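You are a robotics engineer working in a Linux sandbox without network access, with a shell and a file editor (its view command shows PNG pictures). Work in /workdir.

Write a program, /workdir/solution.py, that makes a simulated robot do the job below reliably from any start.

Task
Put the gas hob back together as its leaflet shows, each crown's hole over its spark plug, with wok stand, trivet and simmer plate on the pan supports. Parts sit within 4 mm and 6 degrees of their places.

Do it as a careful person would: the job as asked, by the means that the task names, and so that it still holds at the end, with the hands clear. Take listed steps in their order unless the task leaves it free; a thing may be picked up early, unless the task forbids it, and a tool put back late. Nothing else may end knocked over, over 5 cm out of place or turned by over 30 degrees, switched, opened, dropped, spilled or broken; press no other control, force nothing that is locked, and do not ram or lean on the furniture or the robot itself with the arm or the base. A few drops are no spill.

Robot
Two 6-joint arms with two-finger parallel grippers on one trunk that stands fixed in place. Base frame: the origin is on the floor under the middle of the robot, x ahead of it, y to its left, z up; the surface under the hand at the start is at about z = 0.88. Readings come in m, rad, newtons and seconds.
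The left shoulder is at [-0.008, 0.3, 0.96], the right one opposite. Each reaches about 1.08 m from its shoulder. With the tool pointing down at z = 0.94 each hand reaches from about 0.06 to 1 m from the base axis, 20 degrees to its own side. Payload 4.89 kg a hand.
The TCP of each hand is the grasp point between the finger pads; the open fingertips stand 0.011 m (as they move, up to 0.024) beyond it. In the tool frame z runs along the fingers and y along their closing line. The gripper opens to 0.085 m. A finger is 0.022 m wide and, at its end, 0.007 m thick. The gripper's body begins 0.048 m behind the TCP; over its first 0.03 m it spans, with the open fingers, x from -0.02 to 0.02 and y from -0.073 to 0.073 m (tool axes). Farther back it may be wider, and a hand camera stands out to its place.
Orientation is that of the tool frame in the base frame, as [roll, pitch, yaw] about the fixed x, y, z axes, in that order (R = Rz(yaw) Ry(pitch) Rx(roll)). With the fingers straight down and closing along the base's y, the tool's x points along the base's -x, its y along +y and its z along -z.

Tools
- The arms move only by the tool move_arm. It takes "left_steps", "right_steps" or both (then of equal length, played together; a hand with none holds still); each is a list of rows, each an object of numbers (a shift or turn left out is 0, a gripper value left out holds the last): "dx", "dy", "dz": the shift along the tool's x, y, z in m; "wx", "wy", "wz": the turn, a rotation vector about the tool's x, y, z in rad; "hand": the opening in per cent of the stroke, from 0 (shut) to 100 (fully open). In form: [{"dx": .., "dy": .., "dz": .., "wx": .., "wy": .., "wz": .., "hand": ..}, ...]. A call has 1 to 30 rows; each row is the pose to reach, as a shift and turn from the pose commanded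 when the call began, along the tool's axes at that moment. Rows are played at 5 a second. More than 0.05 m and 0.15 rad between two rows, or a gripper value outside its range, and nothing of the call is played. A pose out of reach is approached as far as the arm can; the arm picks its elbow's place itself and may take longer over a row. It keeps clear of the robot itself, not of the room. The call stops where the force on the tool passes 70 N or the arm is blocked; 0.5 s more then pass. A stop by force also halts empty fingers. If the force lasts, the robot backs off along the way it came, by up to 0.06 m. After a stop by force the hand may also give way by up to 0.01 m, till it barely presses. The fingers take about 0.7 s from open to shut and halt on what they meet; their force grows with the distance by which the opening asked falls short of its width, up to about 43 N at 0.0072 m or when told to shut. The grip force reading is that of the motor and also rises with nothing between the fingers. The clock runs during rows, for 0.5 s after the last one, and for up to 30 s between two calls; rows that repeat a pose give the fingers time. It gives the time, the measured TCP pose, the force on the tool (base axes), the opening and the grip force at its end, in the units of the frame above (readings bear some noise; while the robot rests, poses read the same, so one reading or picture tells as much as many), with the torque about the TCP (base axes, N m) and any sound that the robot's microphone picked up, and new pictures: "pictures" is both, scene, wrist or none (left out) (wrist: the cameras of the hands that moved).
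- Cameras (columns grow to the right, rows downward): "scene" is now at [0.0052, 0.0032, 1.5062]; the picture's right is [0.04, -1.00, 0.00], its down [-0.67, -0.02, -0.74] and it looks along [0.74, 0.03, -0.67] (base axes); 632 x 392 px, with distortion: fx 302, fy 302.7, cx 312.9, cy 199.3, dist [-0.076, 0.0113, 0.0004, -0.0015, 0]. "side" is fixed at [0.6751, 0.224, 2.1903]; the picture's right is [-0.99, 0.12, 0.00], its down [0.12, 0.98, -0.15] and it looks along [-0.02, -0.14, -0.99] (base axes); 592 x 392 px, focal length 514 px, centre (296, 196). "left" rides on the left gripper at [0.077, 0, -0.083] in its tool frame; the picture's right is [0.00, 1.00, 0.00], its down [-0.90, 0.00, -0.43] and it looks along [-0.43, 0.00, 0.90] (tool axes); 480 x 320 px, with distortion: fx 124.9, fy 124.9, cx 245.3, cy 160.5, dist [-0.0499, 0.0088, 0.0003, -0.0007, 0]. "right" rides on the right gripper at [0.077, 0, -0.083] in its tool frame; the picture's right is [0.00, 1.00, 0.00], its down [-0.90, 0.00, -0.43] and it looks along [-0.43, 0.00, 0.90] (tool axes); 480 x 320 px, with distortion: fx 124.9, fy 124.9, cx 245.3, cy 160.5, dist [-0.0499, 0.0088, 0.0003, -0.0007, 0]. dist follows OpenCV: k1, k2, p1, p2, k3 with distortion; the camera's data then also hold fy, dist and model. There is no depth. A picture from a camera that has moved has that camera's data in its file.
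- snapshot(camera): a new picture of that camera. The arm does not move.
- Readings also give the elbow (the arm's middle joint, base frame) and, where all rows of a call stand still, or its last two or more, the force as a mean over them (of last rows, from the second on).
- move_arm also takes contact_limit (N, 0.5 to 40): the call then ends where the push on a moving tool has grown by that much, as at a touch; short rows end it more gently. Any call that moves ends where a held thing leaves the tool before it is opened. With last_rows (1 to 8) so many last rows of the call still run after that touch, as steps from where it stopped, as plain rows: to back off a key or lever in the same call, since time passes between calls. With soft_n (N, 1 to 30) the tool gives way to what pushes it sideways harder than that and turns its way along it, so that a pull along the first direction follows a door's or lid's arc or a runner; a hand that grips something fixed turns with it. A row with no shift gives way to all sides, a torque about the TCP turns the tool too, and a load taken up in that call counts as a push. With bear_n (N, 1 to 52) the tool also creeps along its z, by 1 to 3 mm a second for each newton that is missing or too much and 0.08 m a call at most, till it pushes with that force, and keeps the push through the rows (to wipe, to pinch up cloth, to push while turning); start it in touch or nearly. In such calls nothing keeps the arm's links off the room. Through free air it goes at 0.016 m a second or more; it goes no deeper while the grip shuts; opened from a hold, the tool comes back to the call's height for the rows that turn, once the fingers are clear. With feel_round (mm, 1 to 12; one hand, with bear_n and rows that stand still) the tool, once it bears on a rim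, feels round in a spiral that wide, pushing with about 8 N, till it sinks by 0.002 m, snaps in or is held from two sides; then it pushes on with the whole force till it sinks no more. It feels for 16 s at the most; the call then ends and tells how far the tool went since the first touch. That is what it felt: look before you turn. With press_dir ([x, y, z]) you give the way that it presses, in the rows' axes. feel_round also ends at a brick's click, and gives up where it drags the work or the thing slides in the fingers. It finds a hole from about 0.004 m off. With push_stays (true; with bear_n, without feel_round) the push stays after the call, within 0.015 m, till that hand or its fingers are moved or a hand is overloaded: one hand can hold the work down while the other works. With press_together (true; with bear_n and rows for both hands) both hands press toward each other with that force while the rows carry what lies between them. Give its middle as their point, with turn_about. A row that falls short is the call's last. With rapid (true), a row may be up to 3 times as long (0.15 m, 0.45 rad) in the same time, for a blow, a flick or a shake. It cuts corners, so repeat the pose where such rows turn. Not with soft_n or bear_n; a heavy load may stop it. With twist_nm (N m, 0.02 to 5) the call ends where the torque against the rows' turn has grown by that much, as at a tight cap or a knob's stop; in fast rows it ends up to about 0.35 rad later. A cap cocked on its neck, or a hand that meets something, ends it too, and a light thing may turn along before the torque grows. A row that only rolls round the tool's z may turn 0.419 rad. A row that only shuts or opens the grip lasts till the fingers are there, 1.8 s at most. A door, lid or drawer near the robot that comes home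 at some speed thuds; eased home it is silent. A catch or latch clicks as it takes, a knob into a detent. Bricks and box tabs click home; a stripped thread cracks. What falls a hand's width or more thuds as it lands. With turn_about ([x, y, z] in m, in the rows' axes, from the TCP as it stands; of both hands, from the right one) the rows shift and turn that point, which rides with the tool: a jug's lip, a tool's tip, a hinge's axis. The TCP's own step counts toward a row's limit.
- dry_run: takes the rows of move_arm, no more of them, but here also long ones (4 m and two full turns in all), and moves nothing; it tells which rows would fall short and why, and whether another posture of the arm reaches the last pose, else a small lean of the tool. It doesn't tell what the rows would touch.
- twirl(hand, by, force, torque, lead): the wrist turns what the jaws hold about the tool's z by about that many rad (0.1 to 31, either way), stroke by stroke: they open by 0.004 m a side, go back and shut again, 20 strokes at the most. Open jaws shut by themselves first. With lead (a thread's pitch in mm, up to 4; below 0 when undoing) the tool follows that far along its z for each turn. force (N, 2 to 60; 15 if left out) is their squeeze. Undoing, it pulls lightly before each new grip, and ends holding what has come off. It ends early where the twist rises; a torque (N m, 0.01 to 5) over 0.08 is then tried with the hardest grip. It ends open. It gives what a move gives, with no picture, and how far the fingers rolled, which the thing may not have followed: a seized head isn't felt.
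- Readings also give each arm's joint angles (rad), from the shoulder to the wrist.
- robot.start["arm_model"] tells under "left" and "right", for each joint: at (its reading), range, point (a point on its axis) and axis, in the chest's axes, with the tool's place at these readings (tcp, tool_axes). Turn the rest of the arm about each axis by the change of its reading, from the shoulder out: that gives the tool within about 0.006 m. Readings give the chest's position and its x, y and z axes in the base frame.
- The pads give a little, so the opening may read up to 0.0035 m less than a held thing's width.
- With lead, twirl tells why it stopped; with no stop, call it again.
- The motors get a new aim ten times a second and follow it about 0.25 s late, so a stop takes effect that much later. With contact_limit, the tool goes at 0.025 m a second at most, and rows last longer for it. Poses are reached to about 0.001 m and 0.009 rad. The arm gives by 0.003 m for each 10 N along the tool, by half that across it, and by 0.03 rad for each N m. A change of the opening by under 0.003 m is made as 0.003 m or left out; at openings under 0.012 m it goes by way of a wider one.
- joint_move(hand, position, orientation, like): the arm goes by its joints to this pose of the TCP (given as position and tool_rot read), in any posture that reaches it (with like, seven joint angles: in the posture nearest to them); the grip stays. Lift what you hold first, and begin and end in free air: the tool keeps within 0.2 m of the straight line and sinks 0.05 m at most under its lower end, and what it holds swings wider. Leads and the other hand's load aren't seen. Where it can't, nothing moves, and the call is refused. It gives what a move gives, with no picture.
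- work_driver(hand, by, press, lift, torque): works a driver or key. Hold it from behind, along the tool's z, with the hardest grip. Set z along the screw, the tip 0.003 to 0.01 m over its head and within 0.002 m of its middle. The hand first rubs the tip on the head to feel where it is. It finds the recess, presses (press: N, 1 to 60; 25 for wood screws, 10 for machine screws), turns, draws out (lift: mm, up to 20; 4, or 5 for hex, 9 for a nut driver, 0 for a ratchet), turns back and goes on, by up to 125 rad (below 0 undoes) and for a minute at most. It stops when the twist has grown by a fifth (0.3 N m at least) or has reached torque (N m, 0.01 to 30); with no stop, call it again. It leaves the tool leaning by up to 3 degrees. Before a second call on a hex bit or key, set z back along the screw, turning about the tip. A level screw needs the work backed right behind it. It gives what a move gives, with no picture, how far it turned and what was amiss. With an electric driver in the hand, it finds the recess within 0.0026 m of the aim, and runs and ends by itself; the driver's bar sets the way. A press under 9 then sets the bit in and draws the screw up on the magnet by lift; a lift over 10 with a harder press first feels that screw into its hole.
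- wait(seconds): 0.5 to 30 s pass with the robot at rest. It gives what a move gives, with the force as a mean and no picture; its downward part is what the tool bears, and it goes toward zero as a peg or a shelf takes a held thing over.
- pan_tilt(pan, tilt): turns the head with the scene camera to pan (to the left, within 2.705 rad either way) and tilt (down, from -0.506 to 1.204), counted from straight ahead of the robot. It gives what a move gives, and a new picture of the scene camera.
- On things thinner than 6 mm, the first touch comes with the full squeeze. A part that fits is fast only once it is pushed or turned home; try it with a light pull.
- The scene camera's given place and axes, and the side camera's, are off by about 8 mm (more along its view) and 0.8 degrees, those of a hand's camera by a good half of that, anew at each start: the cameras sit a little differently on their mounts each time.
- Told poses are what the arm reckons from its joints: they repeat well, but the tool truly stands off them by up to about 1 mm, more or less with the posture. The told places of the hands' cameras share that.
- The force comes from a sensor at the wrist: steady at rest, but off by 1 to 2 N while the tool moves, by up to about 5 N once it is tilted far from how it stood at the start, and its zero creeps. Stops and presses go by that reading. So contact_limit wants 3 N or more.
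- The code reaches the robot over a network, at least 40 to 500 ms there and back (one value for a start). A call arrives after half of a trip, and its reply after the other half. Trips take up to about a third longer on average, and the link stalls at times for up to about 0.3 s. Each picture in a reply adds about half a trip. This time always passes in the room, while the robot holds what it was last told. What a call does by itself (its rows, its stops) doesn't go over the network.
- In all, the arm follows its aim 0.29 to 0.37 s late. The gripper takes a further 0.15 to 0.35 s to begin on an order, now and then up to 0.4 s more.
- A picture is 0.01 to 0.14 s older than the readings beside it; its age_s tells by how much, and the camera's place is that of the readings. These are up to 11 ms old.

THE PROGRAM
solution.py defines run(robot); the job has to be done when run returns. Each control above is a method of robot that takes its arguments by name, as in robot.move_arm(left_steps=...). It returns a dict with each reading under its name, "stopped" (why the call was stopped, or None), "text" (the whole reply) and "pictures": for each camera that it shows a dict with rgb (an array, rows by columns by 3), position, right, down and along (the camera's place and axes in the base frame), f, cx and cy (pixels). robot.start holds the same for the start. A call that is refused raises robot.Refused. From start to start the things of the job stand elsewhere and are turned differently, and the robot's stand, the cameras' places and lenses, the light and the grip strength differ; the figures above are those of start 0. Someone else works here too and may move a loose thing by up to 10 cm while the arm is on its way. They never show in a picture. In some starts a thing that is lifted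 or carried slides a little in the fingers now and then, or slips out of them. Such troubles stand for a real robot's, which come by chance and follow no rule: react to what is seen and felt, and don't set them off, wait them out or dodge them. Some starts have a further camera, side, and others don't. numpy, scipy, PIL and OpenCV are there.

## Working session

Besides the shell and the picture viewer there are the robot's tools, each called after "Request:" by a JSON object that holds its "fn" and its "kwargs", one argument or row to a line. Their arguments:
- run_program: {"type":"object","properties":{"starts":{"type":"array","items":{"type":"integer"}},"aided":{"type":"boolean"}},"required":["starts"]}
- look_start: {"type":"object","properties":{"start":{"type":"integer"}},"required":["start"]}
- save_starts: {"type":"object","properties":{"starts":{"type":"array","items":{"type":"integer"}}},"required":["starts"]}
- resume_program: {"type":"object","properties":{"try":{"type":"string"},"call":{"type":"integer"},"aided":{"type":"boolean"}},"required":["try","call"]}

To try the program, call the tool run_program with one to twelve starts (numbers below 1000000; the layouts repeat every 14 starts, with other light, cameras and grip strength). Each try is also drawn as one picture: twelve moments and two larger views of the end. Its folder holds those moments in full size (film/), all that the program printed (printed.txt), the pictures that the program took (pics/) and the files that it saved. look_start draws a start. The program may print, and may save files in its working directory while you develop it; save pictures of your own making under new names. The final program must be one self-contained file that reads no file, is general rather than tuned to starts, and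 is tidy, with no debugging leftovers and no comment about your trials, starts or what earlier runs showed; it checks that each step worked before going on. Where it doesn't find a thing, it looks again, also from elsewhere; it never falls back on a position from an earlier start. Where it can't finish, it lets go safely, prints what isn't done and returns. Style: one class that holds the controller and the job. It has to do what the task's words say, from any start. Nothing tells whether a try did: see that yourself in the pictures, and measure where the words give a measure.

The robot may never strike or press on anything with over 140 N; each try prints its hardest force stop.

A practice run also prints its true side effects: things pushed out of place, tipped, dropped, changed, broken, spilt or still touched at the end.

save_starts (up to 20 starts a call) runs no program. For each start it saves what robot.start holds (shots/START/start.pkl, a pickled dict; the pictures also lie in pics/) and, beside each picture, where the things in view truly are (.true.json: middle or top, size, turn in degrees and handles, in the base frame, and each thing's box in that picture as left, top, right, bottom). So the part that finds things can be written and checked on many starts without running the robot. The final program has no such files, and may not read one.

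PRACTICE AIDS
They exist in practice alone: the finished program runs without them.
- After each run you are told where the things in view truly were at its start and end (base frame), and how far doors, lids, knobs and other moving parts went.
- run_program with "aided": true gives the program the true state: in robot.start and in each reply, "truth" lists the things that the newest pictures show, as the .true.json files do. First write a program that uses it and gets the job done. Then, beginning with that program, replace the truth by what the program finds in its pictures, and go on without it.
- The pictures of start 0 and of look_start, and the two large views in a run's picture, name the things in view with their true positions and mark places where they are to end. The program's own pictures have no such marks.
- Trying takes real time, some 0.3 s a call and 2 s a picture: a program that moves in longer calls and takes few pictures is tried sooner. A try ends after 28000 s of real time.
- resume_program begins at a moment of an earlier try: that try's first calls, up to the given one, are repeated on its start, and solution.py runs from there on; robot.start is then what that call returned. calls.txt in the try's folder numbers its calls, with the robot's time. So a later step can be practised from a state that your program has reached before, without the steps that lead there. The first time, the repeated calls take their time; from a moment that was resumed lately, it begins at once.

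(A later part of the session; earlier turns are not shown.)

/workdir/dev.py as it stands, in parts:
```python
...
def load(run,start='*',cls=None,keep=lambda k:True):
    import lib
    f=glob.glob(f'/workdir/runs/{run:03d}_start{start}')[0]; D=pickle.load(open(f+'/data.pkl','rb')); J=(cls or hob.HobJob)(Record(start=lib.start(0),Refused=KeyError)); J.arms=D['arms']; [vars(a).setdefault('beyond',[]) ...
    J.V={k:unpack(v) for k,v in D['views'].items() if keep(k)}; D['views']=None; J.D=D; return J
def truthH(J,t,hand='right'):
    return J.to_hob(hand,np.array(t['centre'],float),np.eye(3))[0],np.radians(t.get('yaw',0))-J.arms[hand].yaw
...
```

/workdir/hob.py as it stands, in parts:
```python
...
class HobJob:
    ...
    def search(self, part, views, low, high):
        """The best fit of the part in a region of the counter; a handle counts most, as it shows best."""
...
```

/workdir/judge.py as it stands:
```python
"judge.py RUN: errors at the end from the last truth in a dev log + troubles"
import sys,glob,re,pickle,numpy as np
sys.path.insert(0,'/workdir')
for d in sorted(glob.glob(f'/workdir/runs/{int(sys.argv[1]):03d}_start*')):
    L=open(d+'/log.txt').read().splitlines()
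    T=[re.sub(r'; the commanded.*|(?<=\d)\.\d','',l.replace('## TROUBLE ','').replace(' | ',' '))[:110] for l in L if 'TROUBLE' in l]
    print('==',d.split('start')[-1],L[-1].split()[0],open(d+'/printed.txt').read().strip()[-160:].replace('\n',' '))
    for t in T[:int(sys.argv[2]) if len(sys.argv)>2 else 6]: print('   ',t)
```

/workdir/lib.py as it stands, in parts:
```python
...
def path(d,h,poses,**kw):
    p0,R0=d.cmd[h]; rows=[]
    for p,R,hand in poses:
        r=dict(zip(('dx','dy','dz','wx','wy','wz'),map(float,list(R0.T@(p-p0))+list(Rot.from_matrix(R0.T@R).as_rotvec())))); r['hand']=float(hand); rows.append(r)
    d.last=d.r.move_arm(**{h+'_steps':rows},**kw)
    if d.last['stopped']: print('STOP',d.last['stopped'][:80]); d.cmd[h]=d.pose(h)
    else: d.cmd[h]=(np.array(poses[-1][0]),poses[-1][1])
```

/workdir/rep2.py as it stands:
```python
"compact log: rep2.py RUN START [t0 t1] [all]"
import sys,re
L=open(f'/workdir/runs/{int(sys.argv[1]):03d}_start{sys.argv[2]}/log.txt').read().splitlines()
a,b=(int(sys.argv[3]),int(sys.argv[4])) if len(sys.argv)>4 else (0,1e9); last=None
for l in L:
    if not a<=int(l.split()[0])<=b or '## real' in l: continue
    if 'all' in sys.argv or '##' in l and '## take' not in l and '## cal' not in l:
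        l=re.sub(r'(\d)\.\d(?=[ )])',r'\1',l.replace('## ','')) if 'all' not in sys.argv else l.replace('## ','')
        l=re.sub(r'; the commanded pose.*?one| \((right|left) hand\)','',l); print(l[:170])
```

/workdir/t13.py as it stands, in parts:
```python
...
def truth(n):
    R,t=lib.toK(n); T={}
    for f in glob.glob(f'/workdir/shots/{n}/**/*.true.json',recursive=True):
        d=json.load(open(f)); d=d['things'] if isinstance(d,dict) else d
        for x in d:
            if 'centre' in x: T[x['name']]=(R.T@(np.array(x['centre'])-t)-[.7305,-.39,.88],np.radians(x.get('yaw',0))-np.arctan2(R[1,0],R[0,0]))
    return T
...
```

```bash
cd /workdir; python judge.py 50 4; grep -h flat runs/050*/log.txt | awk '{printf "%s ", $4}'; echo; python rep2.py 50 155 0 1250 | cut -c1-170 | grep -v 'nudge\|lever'
```

```text
== 147 1177 The hob is back together.
    1099 the wok stand is not in the fingers (-289 608 21) y-89 t0
== 155 1906 CAP ['trivet', 'simmer plate', 'wok stand', 'left pan support']
    103 the wok crown is not in the fingers (-182 418 16) y-96 t5
    149 the wok crown is not in the fingers (-51 638 11) y-100 t0
    290 the large crown is not in the fingers (67 484 9) y-149 t0
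    603 the wok cap is not in the fingers (-211 612 2) y20 t0
== 180 1070 The hob is back together.
    530 the large cap is not in the fingers (7 338 2) y-90 t0
== 182 1139 The hob is back together.
    664 the large cap does not sit right (126 -146 31) y-88 t2
== 183 1032 The hob is back together.
== 184 1270 The hob is back together.
    1146 the simmer plate is not in the fingers (-356 454 10) y121 t0
== 187 1333 The hob is back together.
    1098 the trivet is not in the fingers (-255 412 8) y-80 t0
    1244 the trivet is not in the fingers (-208 405 8) y-82 t0
== 188 1231 The hob is back together.
== 191 1145 The hob is back together.
    217 the wok crown is not in the fingers (-127 639 14) y-94 t2
== 192 1278 The hob is back together.
(41.7 (40.8 (41.0 -1.90 (40.9 (41.9 (41.9 (41.8 -1.50 (42.0 (42.1 (41.1 (40.9 -2.00 (41.1 (40.5 (41.1 (41.2 5.60 (41.0 (41.2 (40.8 (41.0 5.60 (40.6 (41.7 (41.0 (40.9 5.80 (41.1 (41.1 (41.7 (41.5 5.70 (41.4 (41.0 (41.4 (41.6 5.80 (41.2 (41.8 (41.1 (41.0 5.90 (41.0 (41.1 (41.2 (40.9 5.90 (40.8 (41.3 (41.4 (41.1 5.80 (41.3 (42.0 (41.4 (41.2 5.70 (41.3 (41.5 (41.6 (41.5 5.70 (41.2 (41.9 (41.0 (41.1 -1.70 (41.0 (42.1 (40.9 (42.1 -1.20 (42.1 (40.9 (40.9 (41.1 -1.50 (40.9 (41.5 (41.7 (41.6 -1.20 (41.7 (40.9 (40.0 (40.7 -1.50 (40.7 (40.8 (41.5 (41.5 -0.80 (41.5 (41.9 (41.4 (41.5 -2.00 (41.4 (41.4 (41.2 (41.6 -1.10 (41.1 (41.1 (41.0 (42.0 -1.80 (41.4 (40.9 (40.7 (41.7 -1.40 (41.8 (40.6 (41.6 (41.6 -1.60 (41.5 (42.3 (40.9 (40.9 -1.00 (41.8 (40.7 (40.5 (40.6 -2.10 (40.8 (42.1 (41.1 (41.4 -1.50 (41.3 (40.6 (41.8 (40.7 -1.50 (40.9 (42.1 (41.9 (41.7 -1.10 (41.7 
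59 CARRY wok crown (-57 637 0) | (-57 637 11) y-90 t0
103 TROUBLE the wok crown is not in the fingers | (-182 418 16) y-96 t5
107 CARRY wok crown (-186 424 0) | (-182 418 16) y-96 t5
118 hunt 0.66 (-181 417 5) (-2 -4 0) 24.00 from (-186 424 0) | (-182 418 16) y-96 t5
149 TROUBLE the wok crown is not in the fingers | (-51 638 11) y-100 t0
153 CARRY wok crown (-55 630 0) | (-51 638 11) y-100 t0
168 hunt 0.65 (-51 637 0) (0 -0 0) 19.50 from (-55 630 0) | (-51 638 11) y-100 t0
174 CARRY small crown (-170 511 0) | (-171 511 10) y-27 t0
257 check small crown 0.57 (0 -0) 360.25 | (-77 -163 17) y-16 t0
257 CARRY large crown (64 483 0) | (64 483 9) y-153 t0
290 TROUBLE the large crown is not in the fingers | (67 484 9) y-149 t0
294 CARRY large crown (63 483 0) | (67 484 9) y-149 t0
303 hunt 0.68 (67 483 0) (-0 0 0) 211.50 from (63 483 0) | (67 484 9) y-149 t0
308 CARRY medium crown (182 517 0) | (183 518 9) y154 t0
360 CARRY medium crown (-190 510 0) | (-190 510 9) y154 t0
416 check medium crown 0.47 (-0 0) 360.43 | (125 150 20) y-28 t0
416 CARRY large crown (67 483 0) | (67 484 9) y-149 t0
444 in hand 0.41 (0 -0 0) -0.93 | (67 484 21) y-149 t1
479 check large crown 0.49 (-0 -1) 360.93 | (122 -162 20) y-20 t0
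479 CARRY wok crown (-51 637 0) | (-51 638 11) y-100 t0
529 check wok crown 0.50 (0 0) 122.07 | (-75 164 24) y-85 t0
529 CARRY wok ring (-141 388 0) | (-141 388 3) y83 t0
582 check wok ring 0.28 (0 2) 0.57 | (-75 165 36) y78 t0
582 CARRY wok cap (-212 611 0) | (-212 612 2) y19 t0
603 TROUBLE the wok cap is not in the fingers | (-211 612 2) y20 t0
607 CARRY wok cap (-211 612 0) | (-211 612 2) y20 t0
617 hunt 1.09 (-210 612 -2) (0 0 0) 0.00 from (-211 612 0) | (-211 612 2) y20 t0
623 CARRY medium cap (78 328 0) | (78 328 2) y-90 t0
670 check medium crown 0.08 0.03 | (125 151 30) y-89 t0
670 CARRY small cap (108 388 0) | (108 388 2) y-90 t0
716 check small crown 0.06 0.03 | (-76 -162 28) y-90 t0
716 CARRY wok cap (-210 612 0) | (-211 612 2) y20 t0
775 check wok cap 0.22 (0 -0) -0.57 | (-75 162 35) y25 t0
775 CARRY large cap (7 377 0) | (7 377 2) y-90 t0
895 check large crown 0.08 0.03 | (122 -162 30) y-82 t0
895 CARRY left pan support  | (300 110 197) y-89 t104
905 leaning 0.60 (336 110 390) 14.53 | (300 110 197) y-89 t104
938 pinch (35 113 0) (0 -0 -1) | (33 113 40) y-89 t3
953 pinch (33 113 0) (2 -0 -1) | (34 113 40) y-89 t3
965 CARRY right pan support  | (299 -174 198) y-85 t104
975 leaning 0.61 (332 -170 391) 13.82 | (299 -174 198) y-85 t104
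1008 pinch (36 -166 0) (0 -0 0) | (36 -173 27) y-90 t1
1022 pinch (36 -168 0) (-0 -0 0) | (35 -168 27) y-91 t1
1044 pinch (24 -162 0) (0 -0 0) | (24 -162 27) y-90 t1
1057 pinch (24 -162 0) (-0 -0 0) | (24 -162 27) y-90 t1
1069 flat -2.00 | (24 -162 27) y-90 t1
1070 CARRY left pan support (24 127 0) | (25 126 39) y-91 t3
1081 pinch (24 126 0) (-0 -0 0) | (25 126 39) y-91 t3
1096 pinch (24 126 0) (1 -0 0) | (25 126 39) y-91 t3
1116 pinch (24 121 0) (-0 -0 -0) | (24 121 37) y-90 t2
1130 pinch (23 121 0) (1 -0 -0) | (24 121 37) y-90 t2
1141 flat 5.60 | (24 121 37) y-90 t2
1153 pinch (23 121 0) (-0 -0 -0) | (24 121 37) y-90 t2
1168 pinch (24 121 0) (1 -0 -0) | (24 121 37) y-90 t2
1188 pinch (25 122 0) (-0 0 -0) | (24 122 36) y-90 t2
1202 pinch (24 122 0) (1 0 -0) | (24 122 36) y-90 t2
1212 flat 5.60 | (24 122 36) y-90 t2
1224 pinch (24 122 0) (-0 0 -0) | (24 122 36) y-90 t2
1239 pinch (24 122 0) (1 0 -0) | (24 122 36) y-90 t2
```

```bash
cd /workdir && python rep2.py 50 191 0 1250 | cut -c1-170 | grep -n 'large c\|nudge\|support'; grep -n 'large cap' runs/050_start191/log.txt | head -3
```

```text
9:235 CARRY large crown (69 483 0) | (69 485 9) y203 t0
14:310 check large crown 0.40 (1 -0) 360.57 | (124 -162 20) y-21 t0
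25:565 CARRY large cap (7 377 0) | (6 377 2) y-90 t0
26:659 nudge 0.03 | (128 -155 34) y-87 t10
27:670 nudge 0.47 | (129 -150 31) y-88 t2
28:681 nudge 0.44 | (129 -150 31) y-88 t2
29:691 nudge 0.56 | (124 -151 31) y-86 t2
30:698 check large crown 0.17 0.03 | (124 -151 31) y-86 t2
31:698 CARRY left pan support  | (301 111 197) y-89 t104
35:771 CARRY right pan support  | (300 -171 198) y-86 t104
42:886 CARRY left pan support (24 127 0) | (25 127 29) y-91 t0
220:565 ## CARRY large cap (7.2 377.0 0.0) | (6.9 377.7 2.0) y-90 t0
```

```bash
cd /workdir && python rep2.py 50 191 630 700 all | cut -c1-170; echo; python rep2.py 50 182 595 670 all | cut -c1-170 | grep -v 'travel'
```

```text
632 r lay/travel (123.9 -105.7 98.6) dz0.3 w4.4 F(-1 0 -2) (125.7 -151.2 76.0) y-92 t27 
634 r lay (123.7 -105.8 88.3) dz0.0 w4.4 F(-2 0 -1) (125.7 -151.2 66.0) y-92 t27 
637 r lay/touch (123.7 -106.8 70.4) dz9.1 w4.4 F(-1 -0 0) (125.7 -152.6 49.0) y-92 t26 TOUCH
639 r lay/grip (123.4 -105.9 70.3) dz-0.1 w20.0 F(-1 1 -0) (125.7 -149.8 47.0) y-91 t19 
641 r lay/slip_off (124.2 -98.2 63.0) dz-0.4 w20.0 F(-2 -0 -0) (125.0 -147.7 42.0) y-92 t14 
643 r lay/slip_off (122.7 -87.5 55.7) dz0.3 w20.0 F(-1 -1 0) (125.0 -144.9 37.0) y-91 t7 
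644 r lay/slip_off (124.0 -79.7 49.6) dz0.2 w20.0 F(-1 -0 -0) (125.7 -144.1 33.0) y-91 t2 
646 r lay/slip_off (124.0 -66.7 46.8) dz-0.6 w20.0 F(-1 -0 0) (125.7 -144.1 31.0) y-91 t3 
648 r lay/rise (123.0 -66.7 120.5) dz0.5 w20.0 F(-2 0 -0) (125.7 -144.1 31.0) y-91 t3 
652 r nudge/travel (120.2 -76.9 84.9) dz0.0 w0.0 F(1 0 -0) (125.7 -144.1 31.0) y-91 t3 
653 r nudge/travel (119.0 -77.0 63.8) dz-0.2 w0.0 F(1 -0 -0) (125.7 -144.1 31.0) y-91 t3 
655 r nudge/touch (119.0 -77.3 52.5) dz0.5 w0.0 F(0 0 -0) (125.7 -144.1 31.0) y-91 t3 
659 r nudge/touch (119.3 -107.1 52.2) dz0.2 w0.0 F(1 2 2) (128.5 -155.5 34.0) y-87 t10 
659 nudge 0.03 | (128.5 -155.5 34.0) y-87 t10
660 r nudge (119.3 -77.9 63.5) dz-0.5 w0.0 F(0 -0 -1) (129.2 -150.5 31.0) y-88 t2 
662 r nudge/travel/rise (119.2 -77.9 82.9) dz-0.0 w0.0 F(1 0 -1) (129.2 -150.5 31.0) y-88 t2 
664 r nudge/travel (47.3 -161.7 81.7) dz-0.0 w0.0 F(1 0 -0) (129.2 -150.5 31.0) y-88 t2 
665 r nudge/travel (46.5 -161.8 64.2) dz0.2 w0.0 F(0 0 -0) (129.2 -150.5 31.0) y-88 t2 
667 r nudge/touch (46.6 -162.0 51.7) dz-0.3 w0.0 F(0 0 -0) (129.2 -150.5 31.0) y-88 t2 
670 r nudge/touch (59.1 -162.0 52.2) dz0.2 w0.0 F(-0 1 -0) (129.2 -150.5 31.0) y-88 t2 
670 nudge 0.47 | (129.2 -150.5 31.0) y-88 t2
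671 r nudge (46.4 -162.3 63.9) dz-0.1 w0.0 F(1 0 -1) (129.2 -150.5 31.0) y-88 t2 
673 r nudge/travel/rise (46.1 -162.5 81.5) dz-0.2 w0.0 F(1 -0 -1) (129.2 -150.5 31.0) y-88 t2 
675 r nudge/travel (119.6 -228.8 77.6) dz0.0 w0.0 F(0 0 -1) (129.2 -150.5 31.0) y-88 t2 
676 r nudge/travel (119.4 -228.6 64.5) dz0.5 w0.0 F(1 0 -0) (129.2 -150.5 31.0) y-88 t2 
678 r nudge/touch (118.8 -229.2 52.2) dz0.2 w0.0 F(0 0 -1) (129.2 -150.5 31.0) y-88 t2 
681 r nudge/touch (119.5 -217.3 52.0) dz-0.0 w0.0 F(0 0 -1) (129.2 -150.5 31.0) y-88 t2 
681 nudge 0.44 | (129.2 -150.5 31.0) y-88 t2
682 r nudge (119.7 -228.3 63.7) dz-0.3 w0.0 F(1 1 -1) (129.2 -150.5 31.0) y-88 t2 
684 r nudge/travel/rise (119.9 -228.4 78.2) dz0.6 w0.0 F(0 0 -1) (129.2 -150.5 31.0) y-88 t2 
685 r nudge/travel (191.7 -162.0 82.0) dz-1.0 w0.0 F(0 -0 -1) (129.2 -150.5 31.0) y-88 t2 
687 r nudge/travel (191.5 -162.1 63.9) dz-0.1 w0.0 F(0 0 -0) (129.2 -150.5 31.0) y-88 t2 
689 r nudge/touch (192.4 -161.7 52.8) dz0.8 w0.0 F(0 -0 -0) (129.2 -150.5 31.0) y-88 t2 
691 r nudge/touch (180.5 -162.4 52.2) dz0.2 w0.0 F(2 1 1) (124.3 -151.2 31.0) y-86 t2 
691 nudge 0.56 | (124.3 -151.2 31.0) y-86 t2
692 r nudge (191.8 -162.0 63.3) dz-0.7 w0.0 F(0 0 -1) (124.3 -151.2 31.0) y-86 t2 
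695 r look_at/travel/rise (191.8 -162.0 83.2) dz0.3 w0.0 F(0 0 -1) (124.3 -151.2 31.0) y-86 t2 
698 r inspect/look_at/travel (162.1 -229.2 79.5) dz-0.5 w85.3 F(-0 0 -1) (124.3 -151.2 31.0) y-86 t2 
698 check large crown 0.17 0.03 | (124.3 -151.2 31.0) y-86 t2
698 CARRY left pan support  | (301.7 111.1 197.0) y-89 t104

604 r lay (123.2 -104.9 88.5) dz0.2 w4.3 F(2 2 -3) (123.5 -151.0 65.0) y-91 t27 
607 r lay/touch (124.2 -106.0 73.7) dz12.4 w4.3 F(2 2 -2) (124.5 -152.0 51.0) y-91 t26 TOUCH
609 r lay/grip (124.2 -105.7 73.3) dz-0.4 w20.0 F(2 2 -2) (125.5 -150.0 48.0) y-90 t21 
611 r lay/slip_off (122.9 -97.7 63.4) dz0.0 w20.0 F(2 2 -2) (124.5 -148.0 42.0) y-90 t13 
613 r lay/slip_off (124.1 -87.5 55.5) dz0.1 w20.0 F(2 2 -2) (124.5 -146.0 37.0) y-90 t7 
614 r lay/slip_off (123.5 -80.5 49.2) dz-0.2 w20.0 F(2 2 -2) (124.5 -145.0 32.0) y-90 t1 
616 r lay/slip_off (124.1 -65.3 47.6) dz0.2 w20.0 F(2 2 -1) (124.5 -145.0 31.0) y-90 t3 
618 r lay/rise (124.0 -65.2 120.7) dz0.7 w20.0 F(2 3 -2) (124.5 -145.0 31.0) y-90 t3 
624 r nudge/touch (119.9 -76.9 52.7) dz0.7 w0.0 F(1 0 -0) (124.5 -145.0 31.0) y-90 t3 
628 r nudge/touch (119.3 -107.2 52.7) dz0.7 w0.0 F(1 2 1) (127.5 -154.0 33.0) y-86 t10 
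628 nudge 0.14 | (127.5 -154.0 33.0) y-86 t10
630 r nudge (120.1 -77.6 63.2) dz-0.8 w0.0 F(1 1 -0) (127.5 -145.0 31.0) y-88 t2 
636 r nudge/touch (46.6 -162.1 51.5) dz-0.5 w0.0 F(1 0 -0) (127.5 -145.0 31.0) y-88 t2 
638 r nudge/touch (59.1 -162.1 52.3) dz0.3 w0.0 F(1 1 0) (127.5 -145.0 31.0) y-88 t2 
638 nudge 0.45 | (127.5 -145.0 31.0) y-88 t2
639 r nudge (46.8 -161.9 63.9) dz-0.1 w0.0 F(1 1 -0) (127.5 -145.0 31.0) y-88 t2 
646 r nudge/touch (119.3 -228.7 51.7) dz-0.3 w0.0 F(1 0 0) (127.5 -145.0 31.0) y-88 t2 
648 r nudge/touch (119.5 -216.4 51.5) dz-0.5 w0.0 F(1 1 -0) (127.5 -145.0 31.0) y-88 t2 
648 nudge 0.49 | (127.5 -145.0 31.0) y-88 t2
649 r nudge (119.2 -228.9 64.5) dz0.5 w0.0 F(0 1 0) (127.5 -145.0 31.0) y-88 t2 
656 r nudge/touch (192.0 -161.5 52.2) dz0.2 w0.0 F(1 1 -0) (127.5 -145.0 31.0) y-88 t2 
658 r nudge/touch (180.9 -162.5 51.5) dz-0.5 w0.0 F(1 1 -1) (126.5 -146.0 31.0) y-88 t2 
658 nudge 0.95 | (126.5 -146.0 31.0) y-88 t2
659 r nudge (191.3 -161.6 63.9) dz-0.1 w0.0 F(0 1 0) (126.5 -146.0 31.0) y-88 t2 
664 check large crown 0.97 0.23 | (126.5 -146.0 31.0) y-88 t2
664 TROUBLE the large cap does not sit right | (126.5 -146.0 31.0) y-88 t2
665 r recover (162.4 -229.2 80.2) dz0.0 w85.1 F(0 0 0) (126.5 -146.0 31.0) y-88 t2 
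668 r recover/slip_off (162.3 -229.2 109.4) dz-0.8 w85.1 F(0 -0 0) (126.5 -146.0 31.0) y-88 t2 
668 CARRY large cap (123.6 -162.0 28.0) | (126.5 -146.0 31.0) y-88 t2
```

```bash
cd /workdir && python rep2.py 50 155 555 585 all | cut -c1-170; python rep2.py 50 155 740 780 all | cut -c1-170; python - <<'E'
import pickle,sys
sys.path.insert(0,'/workdir')
from dev import *
J=load(50,155,keep=lambda k:True)
last=None
for k,v in J.V.items():
    t=v.truth.get('wok burner ring'); c=v.truth.get('wok burner crown')
    if t and v.time>520:
        s=(np.round(truthH(J,t)[0]*1e3),t['yaw'],t['tilt'],c and c['yaw'])
        if str(s)!=last: print(k,round(v.time),*s)
        last=str(s)
E
```

```text
557 l put/touch (-28.9 180.7 58.9) dz10.2 w31.9 F(1 0 -3) (-74.5 165.0 38.0) y80 t1 TOUCH
574 l put (-29.4 180.3 56.0) dz-2.9 w31.9 F(-2 -1 5) (-75.5 165.0 36.0) y78 t0 FEEL time: 574.5
578 l put/let_go/grip (-29.3 180.5 56.0) dz-2.9 w38.4 F(-0 0 -0) (-75.5 165.0 36.0) y78 t0 
580 l put/let_go/slip_off (-28.5 180.9 77.9) dz-3.1 w38.4 F(-1 -0 -1) (-75.5 165.0 36.0) y78 t0 
582 l inspect/look_at/travel (-94.8 237.6 97.2) dz0.7 w84.8 F(1 -1 -1) (-75.5 165.0 36.0) y78 t0 
582 check wok ring 0.28 (0.0 2.0) 0.57 | (-75.5 165.0 36.0) y78 t0
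582 CARRY wok cap (-212.2 611.8 0.0) | (-212.5 612.0 2.0) y19 t0
742 r put/travel (-142.6 364.9 34.9) dz1.2 w46.4 F(0 -0 -0) (-142.5 364.0 15.0) y20 t0 
746 r put/travel (-76.8 162.8 76.3) dz1.5 w46.4 F(-0 -0 0) (-76.5 163.0 56.0) y20 t1 
748 r put (-74.9 163.3 73.1) dz0.3 w46.4 F(0 -0 0) (-74.5 163.0 53.0) y20 t0 
750 r put/touch (-74.5 163.2 56.6) dz9.8 w46.4 F(0 -0 2) (-74.5 163.0 37.0) y20 t0 TOUCH
768 r put (-75.1 161.6 54.4) dz-2.2 w46.4 F(-1 7 8) (-74.5 162.0 35.0) y20 t0 FEEL time: 767.6
770 r put/let_go/grip (-75.2 161.7 54.5) dz-2.1 w50.0 F(-0 -0 0) (-74.5 162.0 35.0) y20 t0 
772 r put/let_go/slip_off (-74.9 159.6 75.4) dz-4.0 w50.0 F(-0 3 -3) (-74.5 162.0 35.0) y20 t0 
775 r inspect/look_at/travel (-142.0 200.8 86.1) dz1.1 w84.8 F(0 -1 0) (-75.5 162.0 35.0) y25 t0 
775 check wok cap 0.22 (0.0 -0.7) -0.57 | (-75.5 162.0 35.0) y25 t0
775 CARRY large cap (7.0 377.0 0.0) | (7.5 377.0 2.0) y-90 t0
778 r measure/look_at/travel (-67.6 397.3 51.3) dz-0.7 w84.8 F(-0 -1 0) (7.5 377.0 2.0) y-90 t0 
052 wok crown inspect/look_at 529 [-142.  388.    2.] 83.0 0 -85.0
055 wok ring inspect/look_at 582 [-76. 165.  35.] 78.0 0 -86.0
071 wok cap inspect/look_at 775 [-101.  162.   36.] 67.0 2 -80.0
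077 right pan support find_leaning/look 974 [-105.  158.   44.] 55.0 17 -80.0
079 left pan support find_leaning/look 1332 [-102.  162.   40.] 65.0 9 -79.0
085 left pan support find_leaning/look 1606 [-102.  163.   40.] 65.0 9 -80.0
```

```bash
cd /workdir && cat > t80.py <<'E'
import glob,re,collections
N=collections.Counter(); F=collections.defaultdict(list)
for f in sorted(glob.glob('runs/04[689]_*/log.txt')+glob.glob('runs/05*/log.txt')):
    L=open(f).read().splitlines(); cur=None
    for i,l in enumerate(L):
        m=re.search(r'## CARRY (\w+ \w+|trivet)',l)
        if m: cur=m.group(1)
        if '## take' in l: goal=re.search(r'to \((\S+) (\S+) (\S+)\)',l).groups()
        if 'put/touch' in l and float(goal[2])>0: N[cur]+=1
        if 'FEEL' in l:
            g=lambda s:re.findall(r'\(([^)]*)\)',s); a,b,c=L[i-1],l,[x for x in L[i:i+6] if 'slip_off' in x][:1]
            P=lambda s,k:[float(x) for x in g(s)[k].split()]
            try: F[cur].append(f"{f[5:8]}/{f.split('start')[1][:3]} {b.split()[1]} dt{int(b.split()[0])-int(a.split()[0])} part {g(a)[2]} {a.split()[-3]} -> {g(b)[2]} {re.search(r' y\S+',b).group(0)} F({g(b)[1]}) tcp d({' '.join(f'{y-x:.1f}' for x,y in zip(P(a,0),P(b,0)))}) lift d({' '.join(f'{y-x:.1f}' for x,y in zip(P(b,0),P(c[0],0)))}) F({g(c[0])[1]})")
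            except Exception as e: F[cur].append('?')
for k in N:
    print(k,len(F[k]),'of',N[k])
    for x in F[k][-9:]: print('   ',x)
E
python t80.py; grep -B1 -A3 feel runs/050_start155/calls.txt | cut -c1-250 | tail -12
```

```text
small crown 9 of 41
    046/127 r dt4 part -76.5 -164.0 27.0 y-15 -> -76.5 -163.0 17.0  y-15 F(0 0 -0) tcp d(0.4 0.1 -9.7) lift d(-0.2 0.3 25.3) F(1 -0 -1)
    046/135 r dt8 part -76.6 -162.5 22.0 y-16 -> -75.9 -163.2 17.0  y-15 F(0 1 1) tcp d(0.0 -0.3 -5.1) lift d(0.2 0.3 24.6) F(1 1 1)
    046/136 r dt6 part -77.5 -166.0 27.0 y-16 -> -76.5 -163.0 17.0  y-16 F(-1 0 1) tcp d(0.2 3.2 -9.7) lift d(-0.1 0.1 24.5) F(-0 -0 -1)
    046/137 r dt3 part -78.5 -163.0 27.0 y-16 -> -77.5 -163.0 17.0  y-16 F(0 -0 0) tcp d(0.3 0.1 -9.6) lift d(0.2 0.0 24.9) F(0 -0 -1)
    048/143 r dt11 part -77.5 -168.0 27.0 y-15 -> -76.5 -163.0 17.0  y-15 F(0 1 2) tcp d(1.0 4.6 -9.7) lift d(0.3 0.0 24.2) F(0 -0 -1)
    048/145 r dt18 part -76.5 -162.0 18.0 y-16 -> -77.5 -163.0 17.0  y-14 F(11 5 8) tcp d(-2.2 -1.2 -0.7) lift d(-3.5 -1.5 21.7) F(0 -0 -0)
    049/147 r dt12 part -76.5 -168.0 27.0 y-16 -> -76.5 -163.0 17.0  y-16 F(0 0 2) tcp d(0.1 5.4 -10.0) lift d(-0.2 -0.1 24.7) F(0 -1 0)
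    049/161 r dt8 part -77.5 -166.0 27.0 y-15 -> -76.5 -163.0 17.0  y-15 F(-0 -0 1) tcp d(0.5 2.9 -9.5) lift d(0.2 0.0 25.0) F(0 -0 -1)
    050/183 r dt8 part -77.5 -167.0 27.0 y-15 -> -76.5 -163.0 17.0  y-15 F(0 1 -1) tcp d(0.8 3.4 -10.0) lift d(0.2 -0.1 24.9) F(1 0 -1)
large crown 9 of 77
    046/134 r dt9 part 125.5 -162.0 26.0 y-21 -> 124.5 -161.0 20.0  y-21 F(-2 -1 1) tcp d(-0.6 0.3 -4.8) lift d(-0.8 -1.1 24.3) F(1 -0 0)
    046/137 r dt3 part 121.5 -162.0 26.0 y-21 -> 122.5 -162.0 20.0  y-21 F(0 -0 0) tcp d(0.6 -0.2 -5.6) lift d(-0.2 -0.6 12.2) F(-0 0 0)
    048/142 r dt4 part 124.5 -162.0 26.0 y-21 -> 123.5 -162.0 20.0  y-21 F(-0 -0 -0) tcp d(-0.6 0.0 -5.5) lift d(1.4 -0.5 14.1) F(3 -0 -0)
    048/149 r dt9 part 125.0 -159.0 26.0 y-21 -> 125.0 -161.8 20.0  y-20 F(-1 0 1) tcp d(0.2 -2.1 -4.6) lift d(-1.2 0.7 22.3) F(-1 0 -0)
    048/150 r dt4 part 124.5 -161.0 26.0 y-22 -> 122.5 -162.0 20.0  y-22 F(-0 -0 2) tcp d(-1.6 -0.2 -5.6) lift d(1.2 -1.7 16.5) F(0 -0 -0)
    049/147 r dt4 part 125.5 -161.0 26.0 y-21 -> 123.5 -162.0 20.0  y-21 F(0 -1 0) tcp d(-0.8 -0.5 -5.5) lift d(-0.4 -0.3 23.8) F(-0 -0 0)
    049/165 r dt9 part 124.5 -160.0 26.0 y-22 -> 124.5 -162.0 20.0  y-20 F(-1 -1 1) tcp d(0.2 -1.5 -5.4) lift d(-0.3 -0.7 23.5) F(-1 -1 -0)
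    050/155 r dt9 part 124.5 -162.0 25.0 y-21 -> 124.5 -162.0 20.0  y-21 F(0 -0 3) tcp d(0.5 -0.1 -5.4) lift d(0.7 -0.8 23.3) F(1 -1 -0)
    050/182 r dt3 part 124.5 -161.0 26.0 y-22 -> 123.5 -161.0 20.0  y-22 F(-1 -0 -0) tcp d(-0.9 -0.2 -5.9) lift d(0.3 -0.2 24.8) F(-1 -0 -0)
wok crown 0 of 41
medium crown 14 of 42
    048/141 r dt4 part 125.5 151.0 26.0 y-28 -> 126.5 151.0 20.0  y-29 F(-1 0 -0) tcp d(0.5 -0.5 -5.4) lift d(0.0 0.0 24.4) F(-1 -0 -1)
    048/144 r dt3 part 125.5 152.0 26.0 y-28 -> 125.5 151.0 20.0  y-28 F(-1 -1 0) tcp d(0.4 -0.4 -6.2) lift d(0.0 0.0 24.7) F(-1 0 -0)
    048/149 r dt5 part 125.0 152.1 26.0 y-29 -> 126.4 152.1 20.0  y-28 F(-0 -0 1) tcp d(1.0 -0.1 -6.0) lift d(-0.3 -0.3 25.0) F(-0 0 -1)
    048/150 r dt4 part 125.5 152.0 26.0 y-28 -> 125.5 151.0 20.0  y-28 F(1 -1 2) tcp d(-0.3 -0.8 -6.0) lift d(-0.2 0.1 24.7) F(0 -0 0)
    049/143 r dt9 part 124.5 145.0 26.0 y-29 -> 125.5 150.0 20.0  y-30 F(0 0 1) tcp d(1.2 5.2 -6.3) lift d(0.2 -0.2 24.6) F(0 0 -1)
    049/155 r dt6 part 123.5 146.0 26.0 y-28 -> 126.5 149.0 20.0  y-28 F(0 -0 1) tcp d(2.2 2.8 -6.3) lift d(0.0 -0.3 24.8) F(0 -0 -0)
    049/166 r dt4 part 126.4 152.1 26.0 y-27 -> 126.4 152.1 20.0  y-27 F(1 -0 0) tcp d(-0.1 0.2 -5.6) lift d(0.9 0.2 24.8) F(0 -0 0)
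    050/147 l dt4 part 125.5 150.0 26.0 y-28 -> 125.5 150.0 20.0  y-28 F(1 -0 -1) tcp d(0.2 -0.6 -5.9) lift d(-0.1 -0.1 24.6) F(0 0 -2)
    050/182 r dt3 part 125.5 151.0 26.0 y-27 -> 125.5 151.0 20.0  y-27 F(0 -0 0) tcp d(0.4 0.0 -6.0) lift d(-0.1 0.0 24.8) F(1 0 -0)
medium cap 0 of 40
wok ring 15 of 41
    049/155 r dt11 part -75.5 164.0 38.0 y81 -> -72.5 164.0 36.0  y81 F(-1 -1 1) tcp d(2.1 0.3 -2.0) lift d(-0.1 0.1 24.8) F(0 -1 -0)
    049/156 r dt18 part -74.5 163.0 37.0 y-88 -> -75.5 162.0 36.0  y-90 F(-2 -0 7) tcp d(-0.6 -1.5 -2.8) lift d(0.6 0.2 22.1) F(-0 0 -1)
    049/161 r dt17 part -74.5 163.0 38.0 y-92 -> -76.5 162.0 36.0  y-96 F(1 2 8) tcp d(-2.5 -4.0 -2.2) lift d(-0.5 -1.1 22.3) F(0 -0 -1)
    049/165 r dt9 part -74.5 164.0 38.0 y-101 -> -75.5 161.0 36.0  y-99 F(-0 -0 0) tcp d(-1.0 -1.9 -2.3) lift d(0.2 -0.2 25.4) F(-1 -0 -0)
    049/166 r dt17 part -74.4 164.9 37.0 y-91 -> -75.9 166.3 36.0  y-93 F(2 -7 7) tcp d(-1.0 -0.3 -2.5) lift d(-0.8 1.7 22.5) F(0 -1 -1)
    050/147 r dt17 part -74.5 164.0 38.0 y-92 -> -73.5 161.0 36.0  y-89 F(-5 7 6) tcp d(1.2 0.5 -2.2) lift d(1.5 -2.9 22.5) F(0 -0 0)
    050/155 l dt17 part -74.5 165.0 38.0 y80 -> -75.5 165.0 36.0  y78 F(-2 -1 5) tcp d(-0.5 -0.4 -2.9) lift d(0.9 0.6 21.9) F(-1 -0 -1)
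    050/188 r dt17 part -74.5 163.0 38.0 y-89 -> -76.5 162.0 37.0  y-92 F(10 9 5) tcp d(-0.7 -3.0 -2.8) lift d(-3.0 -2.7 22.3) F(-0 0 -1)
    050/191 r dt17 part -74.4 164.9 38.0 y-91 -> -74.4 162.0 36.0  y-88 F(-4 11 4) tcp d(-1.2 -2.1 -2.2) lift d(1.0 -3.3 22.1) F(0 0 -2)
wok cap 28 of 40
    049/166 r dt10 part -74.4 163.4 37.0 y189 -> -73.0 164.9 35.0  y188 F(-0 -1 -0) tcp d(1.8 1.9 -2.0) lift d(0.0 0.0 24.5) F(0 -0 0)
    049/180 r dt17 part -75.2 164.2 37.0 y189 -> -76.6 164.2 35.0  y187 F(5 -5 7) tcp d(-1.2 0.2 -1.6) lift d(-2.5 1.3 22.0) F(0 -0 -1)
    050/147 r dt10 part -75.5 163.0 37.0 y-92 -> -77.5 164.0 35.0  y-93 F(1 0 1) tcp d(-1.8 0.8 -2.0) lift d(0.1 -0.1 25.2) F(0 -0 -0)
    050/155 r dt18 part -74.5 163.0 37.0 y20 -> -74.5 162.0 35.0  y20 F(-1 7 8) tcp d(-0.6 -1.6 -2.2) lift d(0.2 -2.0 21.0) F(-0 3 -3)
    050/180 r dt8 part -74.4 163.4 37.0 y190 -> -74.4 166.3 35.0  y188 F(0 -1 0) tcp d(0.1 2.3 -2.2) lift d(-0.3 0.0 24.5) F(0 -0 -1)
    050/183 r dt7 part -74.5 164.0 37.0 y19 -> -73.5 162.0 35.0  y19 F(0 0 -1) tcp d(1.3 -2.6 -1.4) lift d(0.1 0.2 24.7) F(0 1 -1)
    050/188 r dt9 part -74.5 162.0 37.0 y-90 -> -74.5 165.0 35.0  y-90 F(1 -0 -1) tcp d(-0.5 3.5 -1.7) lift d(-0.1 -0.2 24.9) F(-0 0 -1)
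    050/191 r dt10 part -75.2 164.2 37.0 y69 -> -74.4 162.0 35.0  y70 F(1 1 -0) tcp d(0.0 -2.4 -2.1) lift d(0.2 0.1 25.0) F(-0 -0 -1)
    050/192 l dt13 part -74.5 162.0 37.0 y31 -> -73.5 162.0 35.0  y30 F(1 -1 1) tcp d(0.9 -0.2 -2.1) lift d(-0.3 0.0 25.0) F(1 -1 -1)
small cap 0 of 40
trivet 0 of 39
simmer plate 0 of 38
wok stand 2 of 42
    046/137 r dt18 part -72.5 170.0 67.0 y-91 -> -75.5 169.0 67.0  y-90 F(-1 3 0) tcp d(-2.0 -1.0 -0.7) lift d(0.3 -1.0 23.8) F(0 -1 -0)
    ?
```

```bash
cd /workdir && cat > t81.py <<'E'
import glob,re,collections,numpy as np
G={'large':(123.6,-162),'medium':(125.8,150.5),'small':(-77,-162.5)}
R=collections.defaultdict(list)
for f in sorted(glob.glob('runs/04[4-9]_*/log.txt')+glob.glob('runs/05*/log.txt')):
    for l in open(f):
        m=re.search(r'check (\w+) crown ([\d.]+) ([\d.]+) \| \((\S+) (\S+) (\S+)\)',l)
        if m: R[m.group(1)].append((np.hypot(float(m.group(4))-G[m.group(1)][0],float(m.group(5))-G[m.group(1)][1]),float(m.group(2)),float(m.group(3))))
for k,v in R.items():
    v=np.array(v); ok=v[v[:,0]<3.5]; print(k,len(ok),'ok teeth',np.percentile(ok[:,1],[50,90,97,100]),'specks',np.percentile(ok[:,2],[50,90,100]))
    print('  ',' '.join(f'e{a:.0f}:{b}/{c}' for a,b,c in sorted(map(tuple,v[v[:,0]>=3.5]))))
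E
python t81.py
```

```text
medium 52 ok teeth [0.04   0.079  0.0847 0.12  ] specks [0.02 0.03 0.05]
   
small 52 ok teeth [0.05   0.07   0.0947 0.11  ] specks [0.02  0.039 0.06 ]
   
large 47 ok teeth [0.06   0.1    0.1162 0.12  ] specks [0.02  0.034 0.04 ]
   e4:0.05/0.02 e4:0.06/0.02 e6:0.04/0.01 e11:0.17/0.03 e16:0.97/0.23
```

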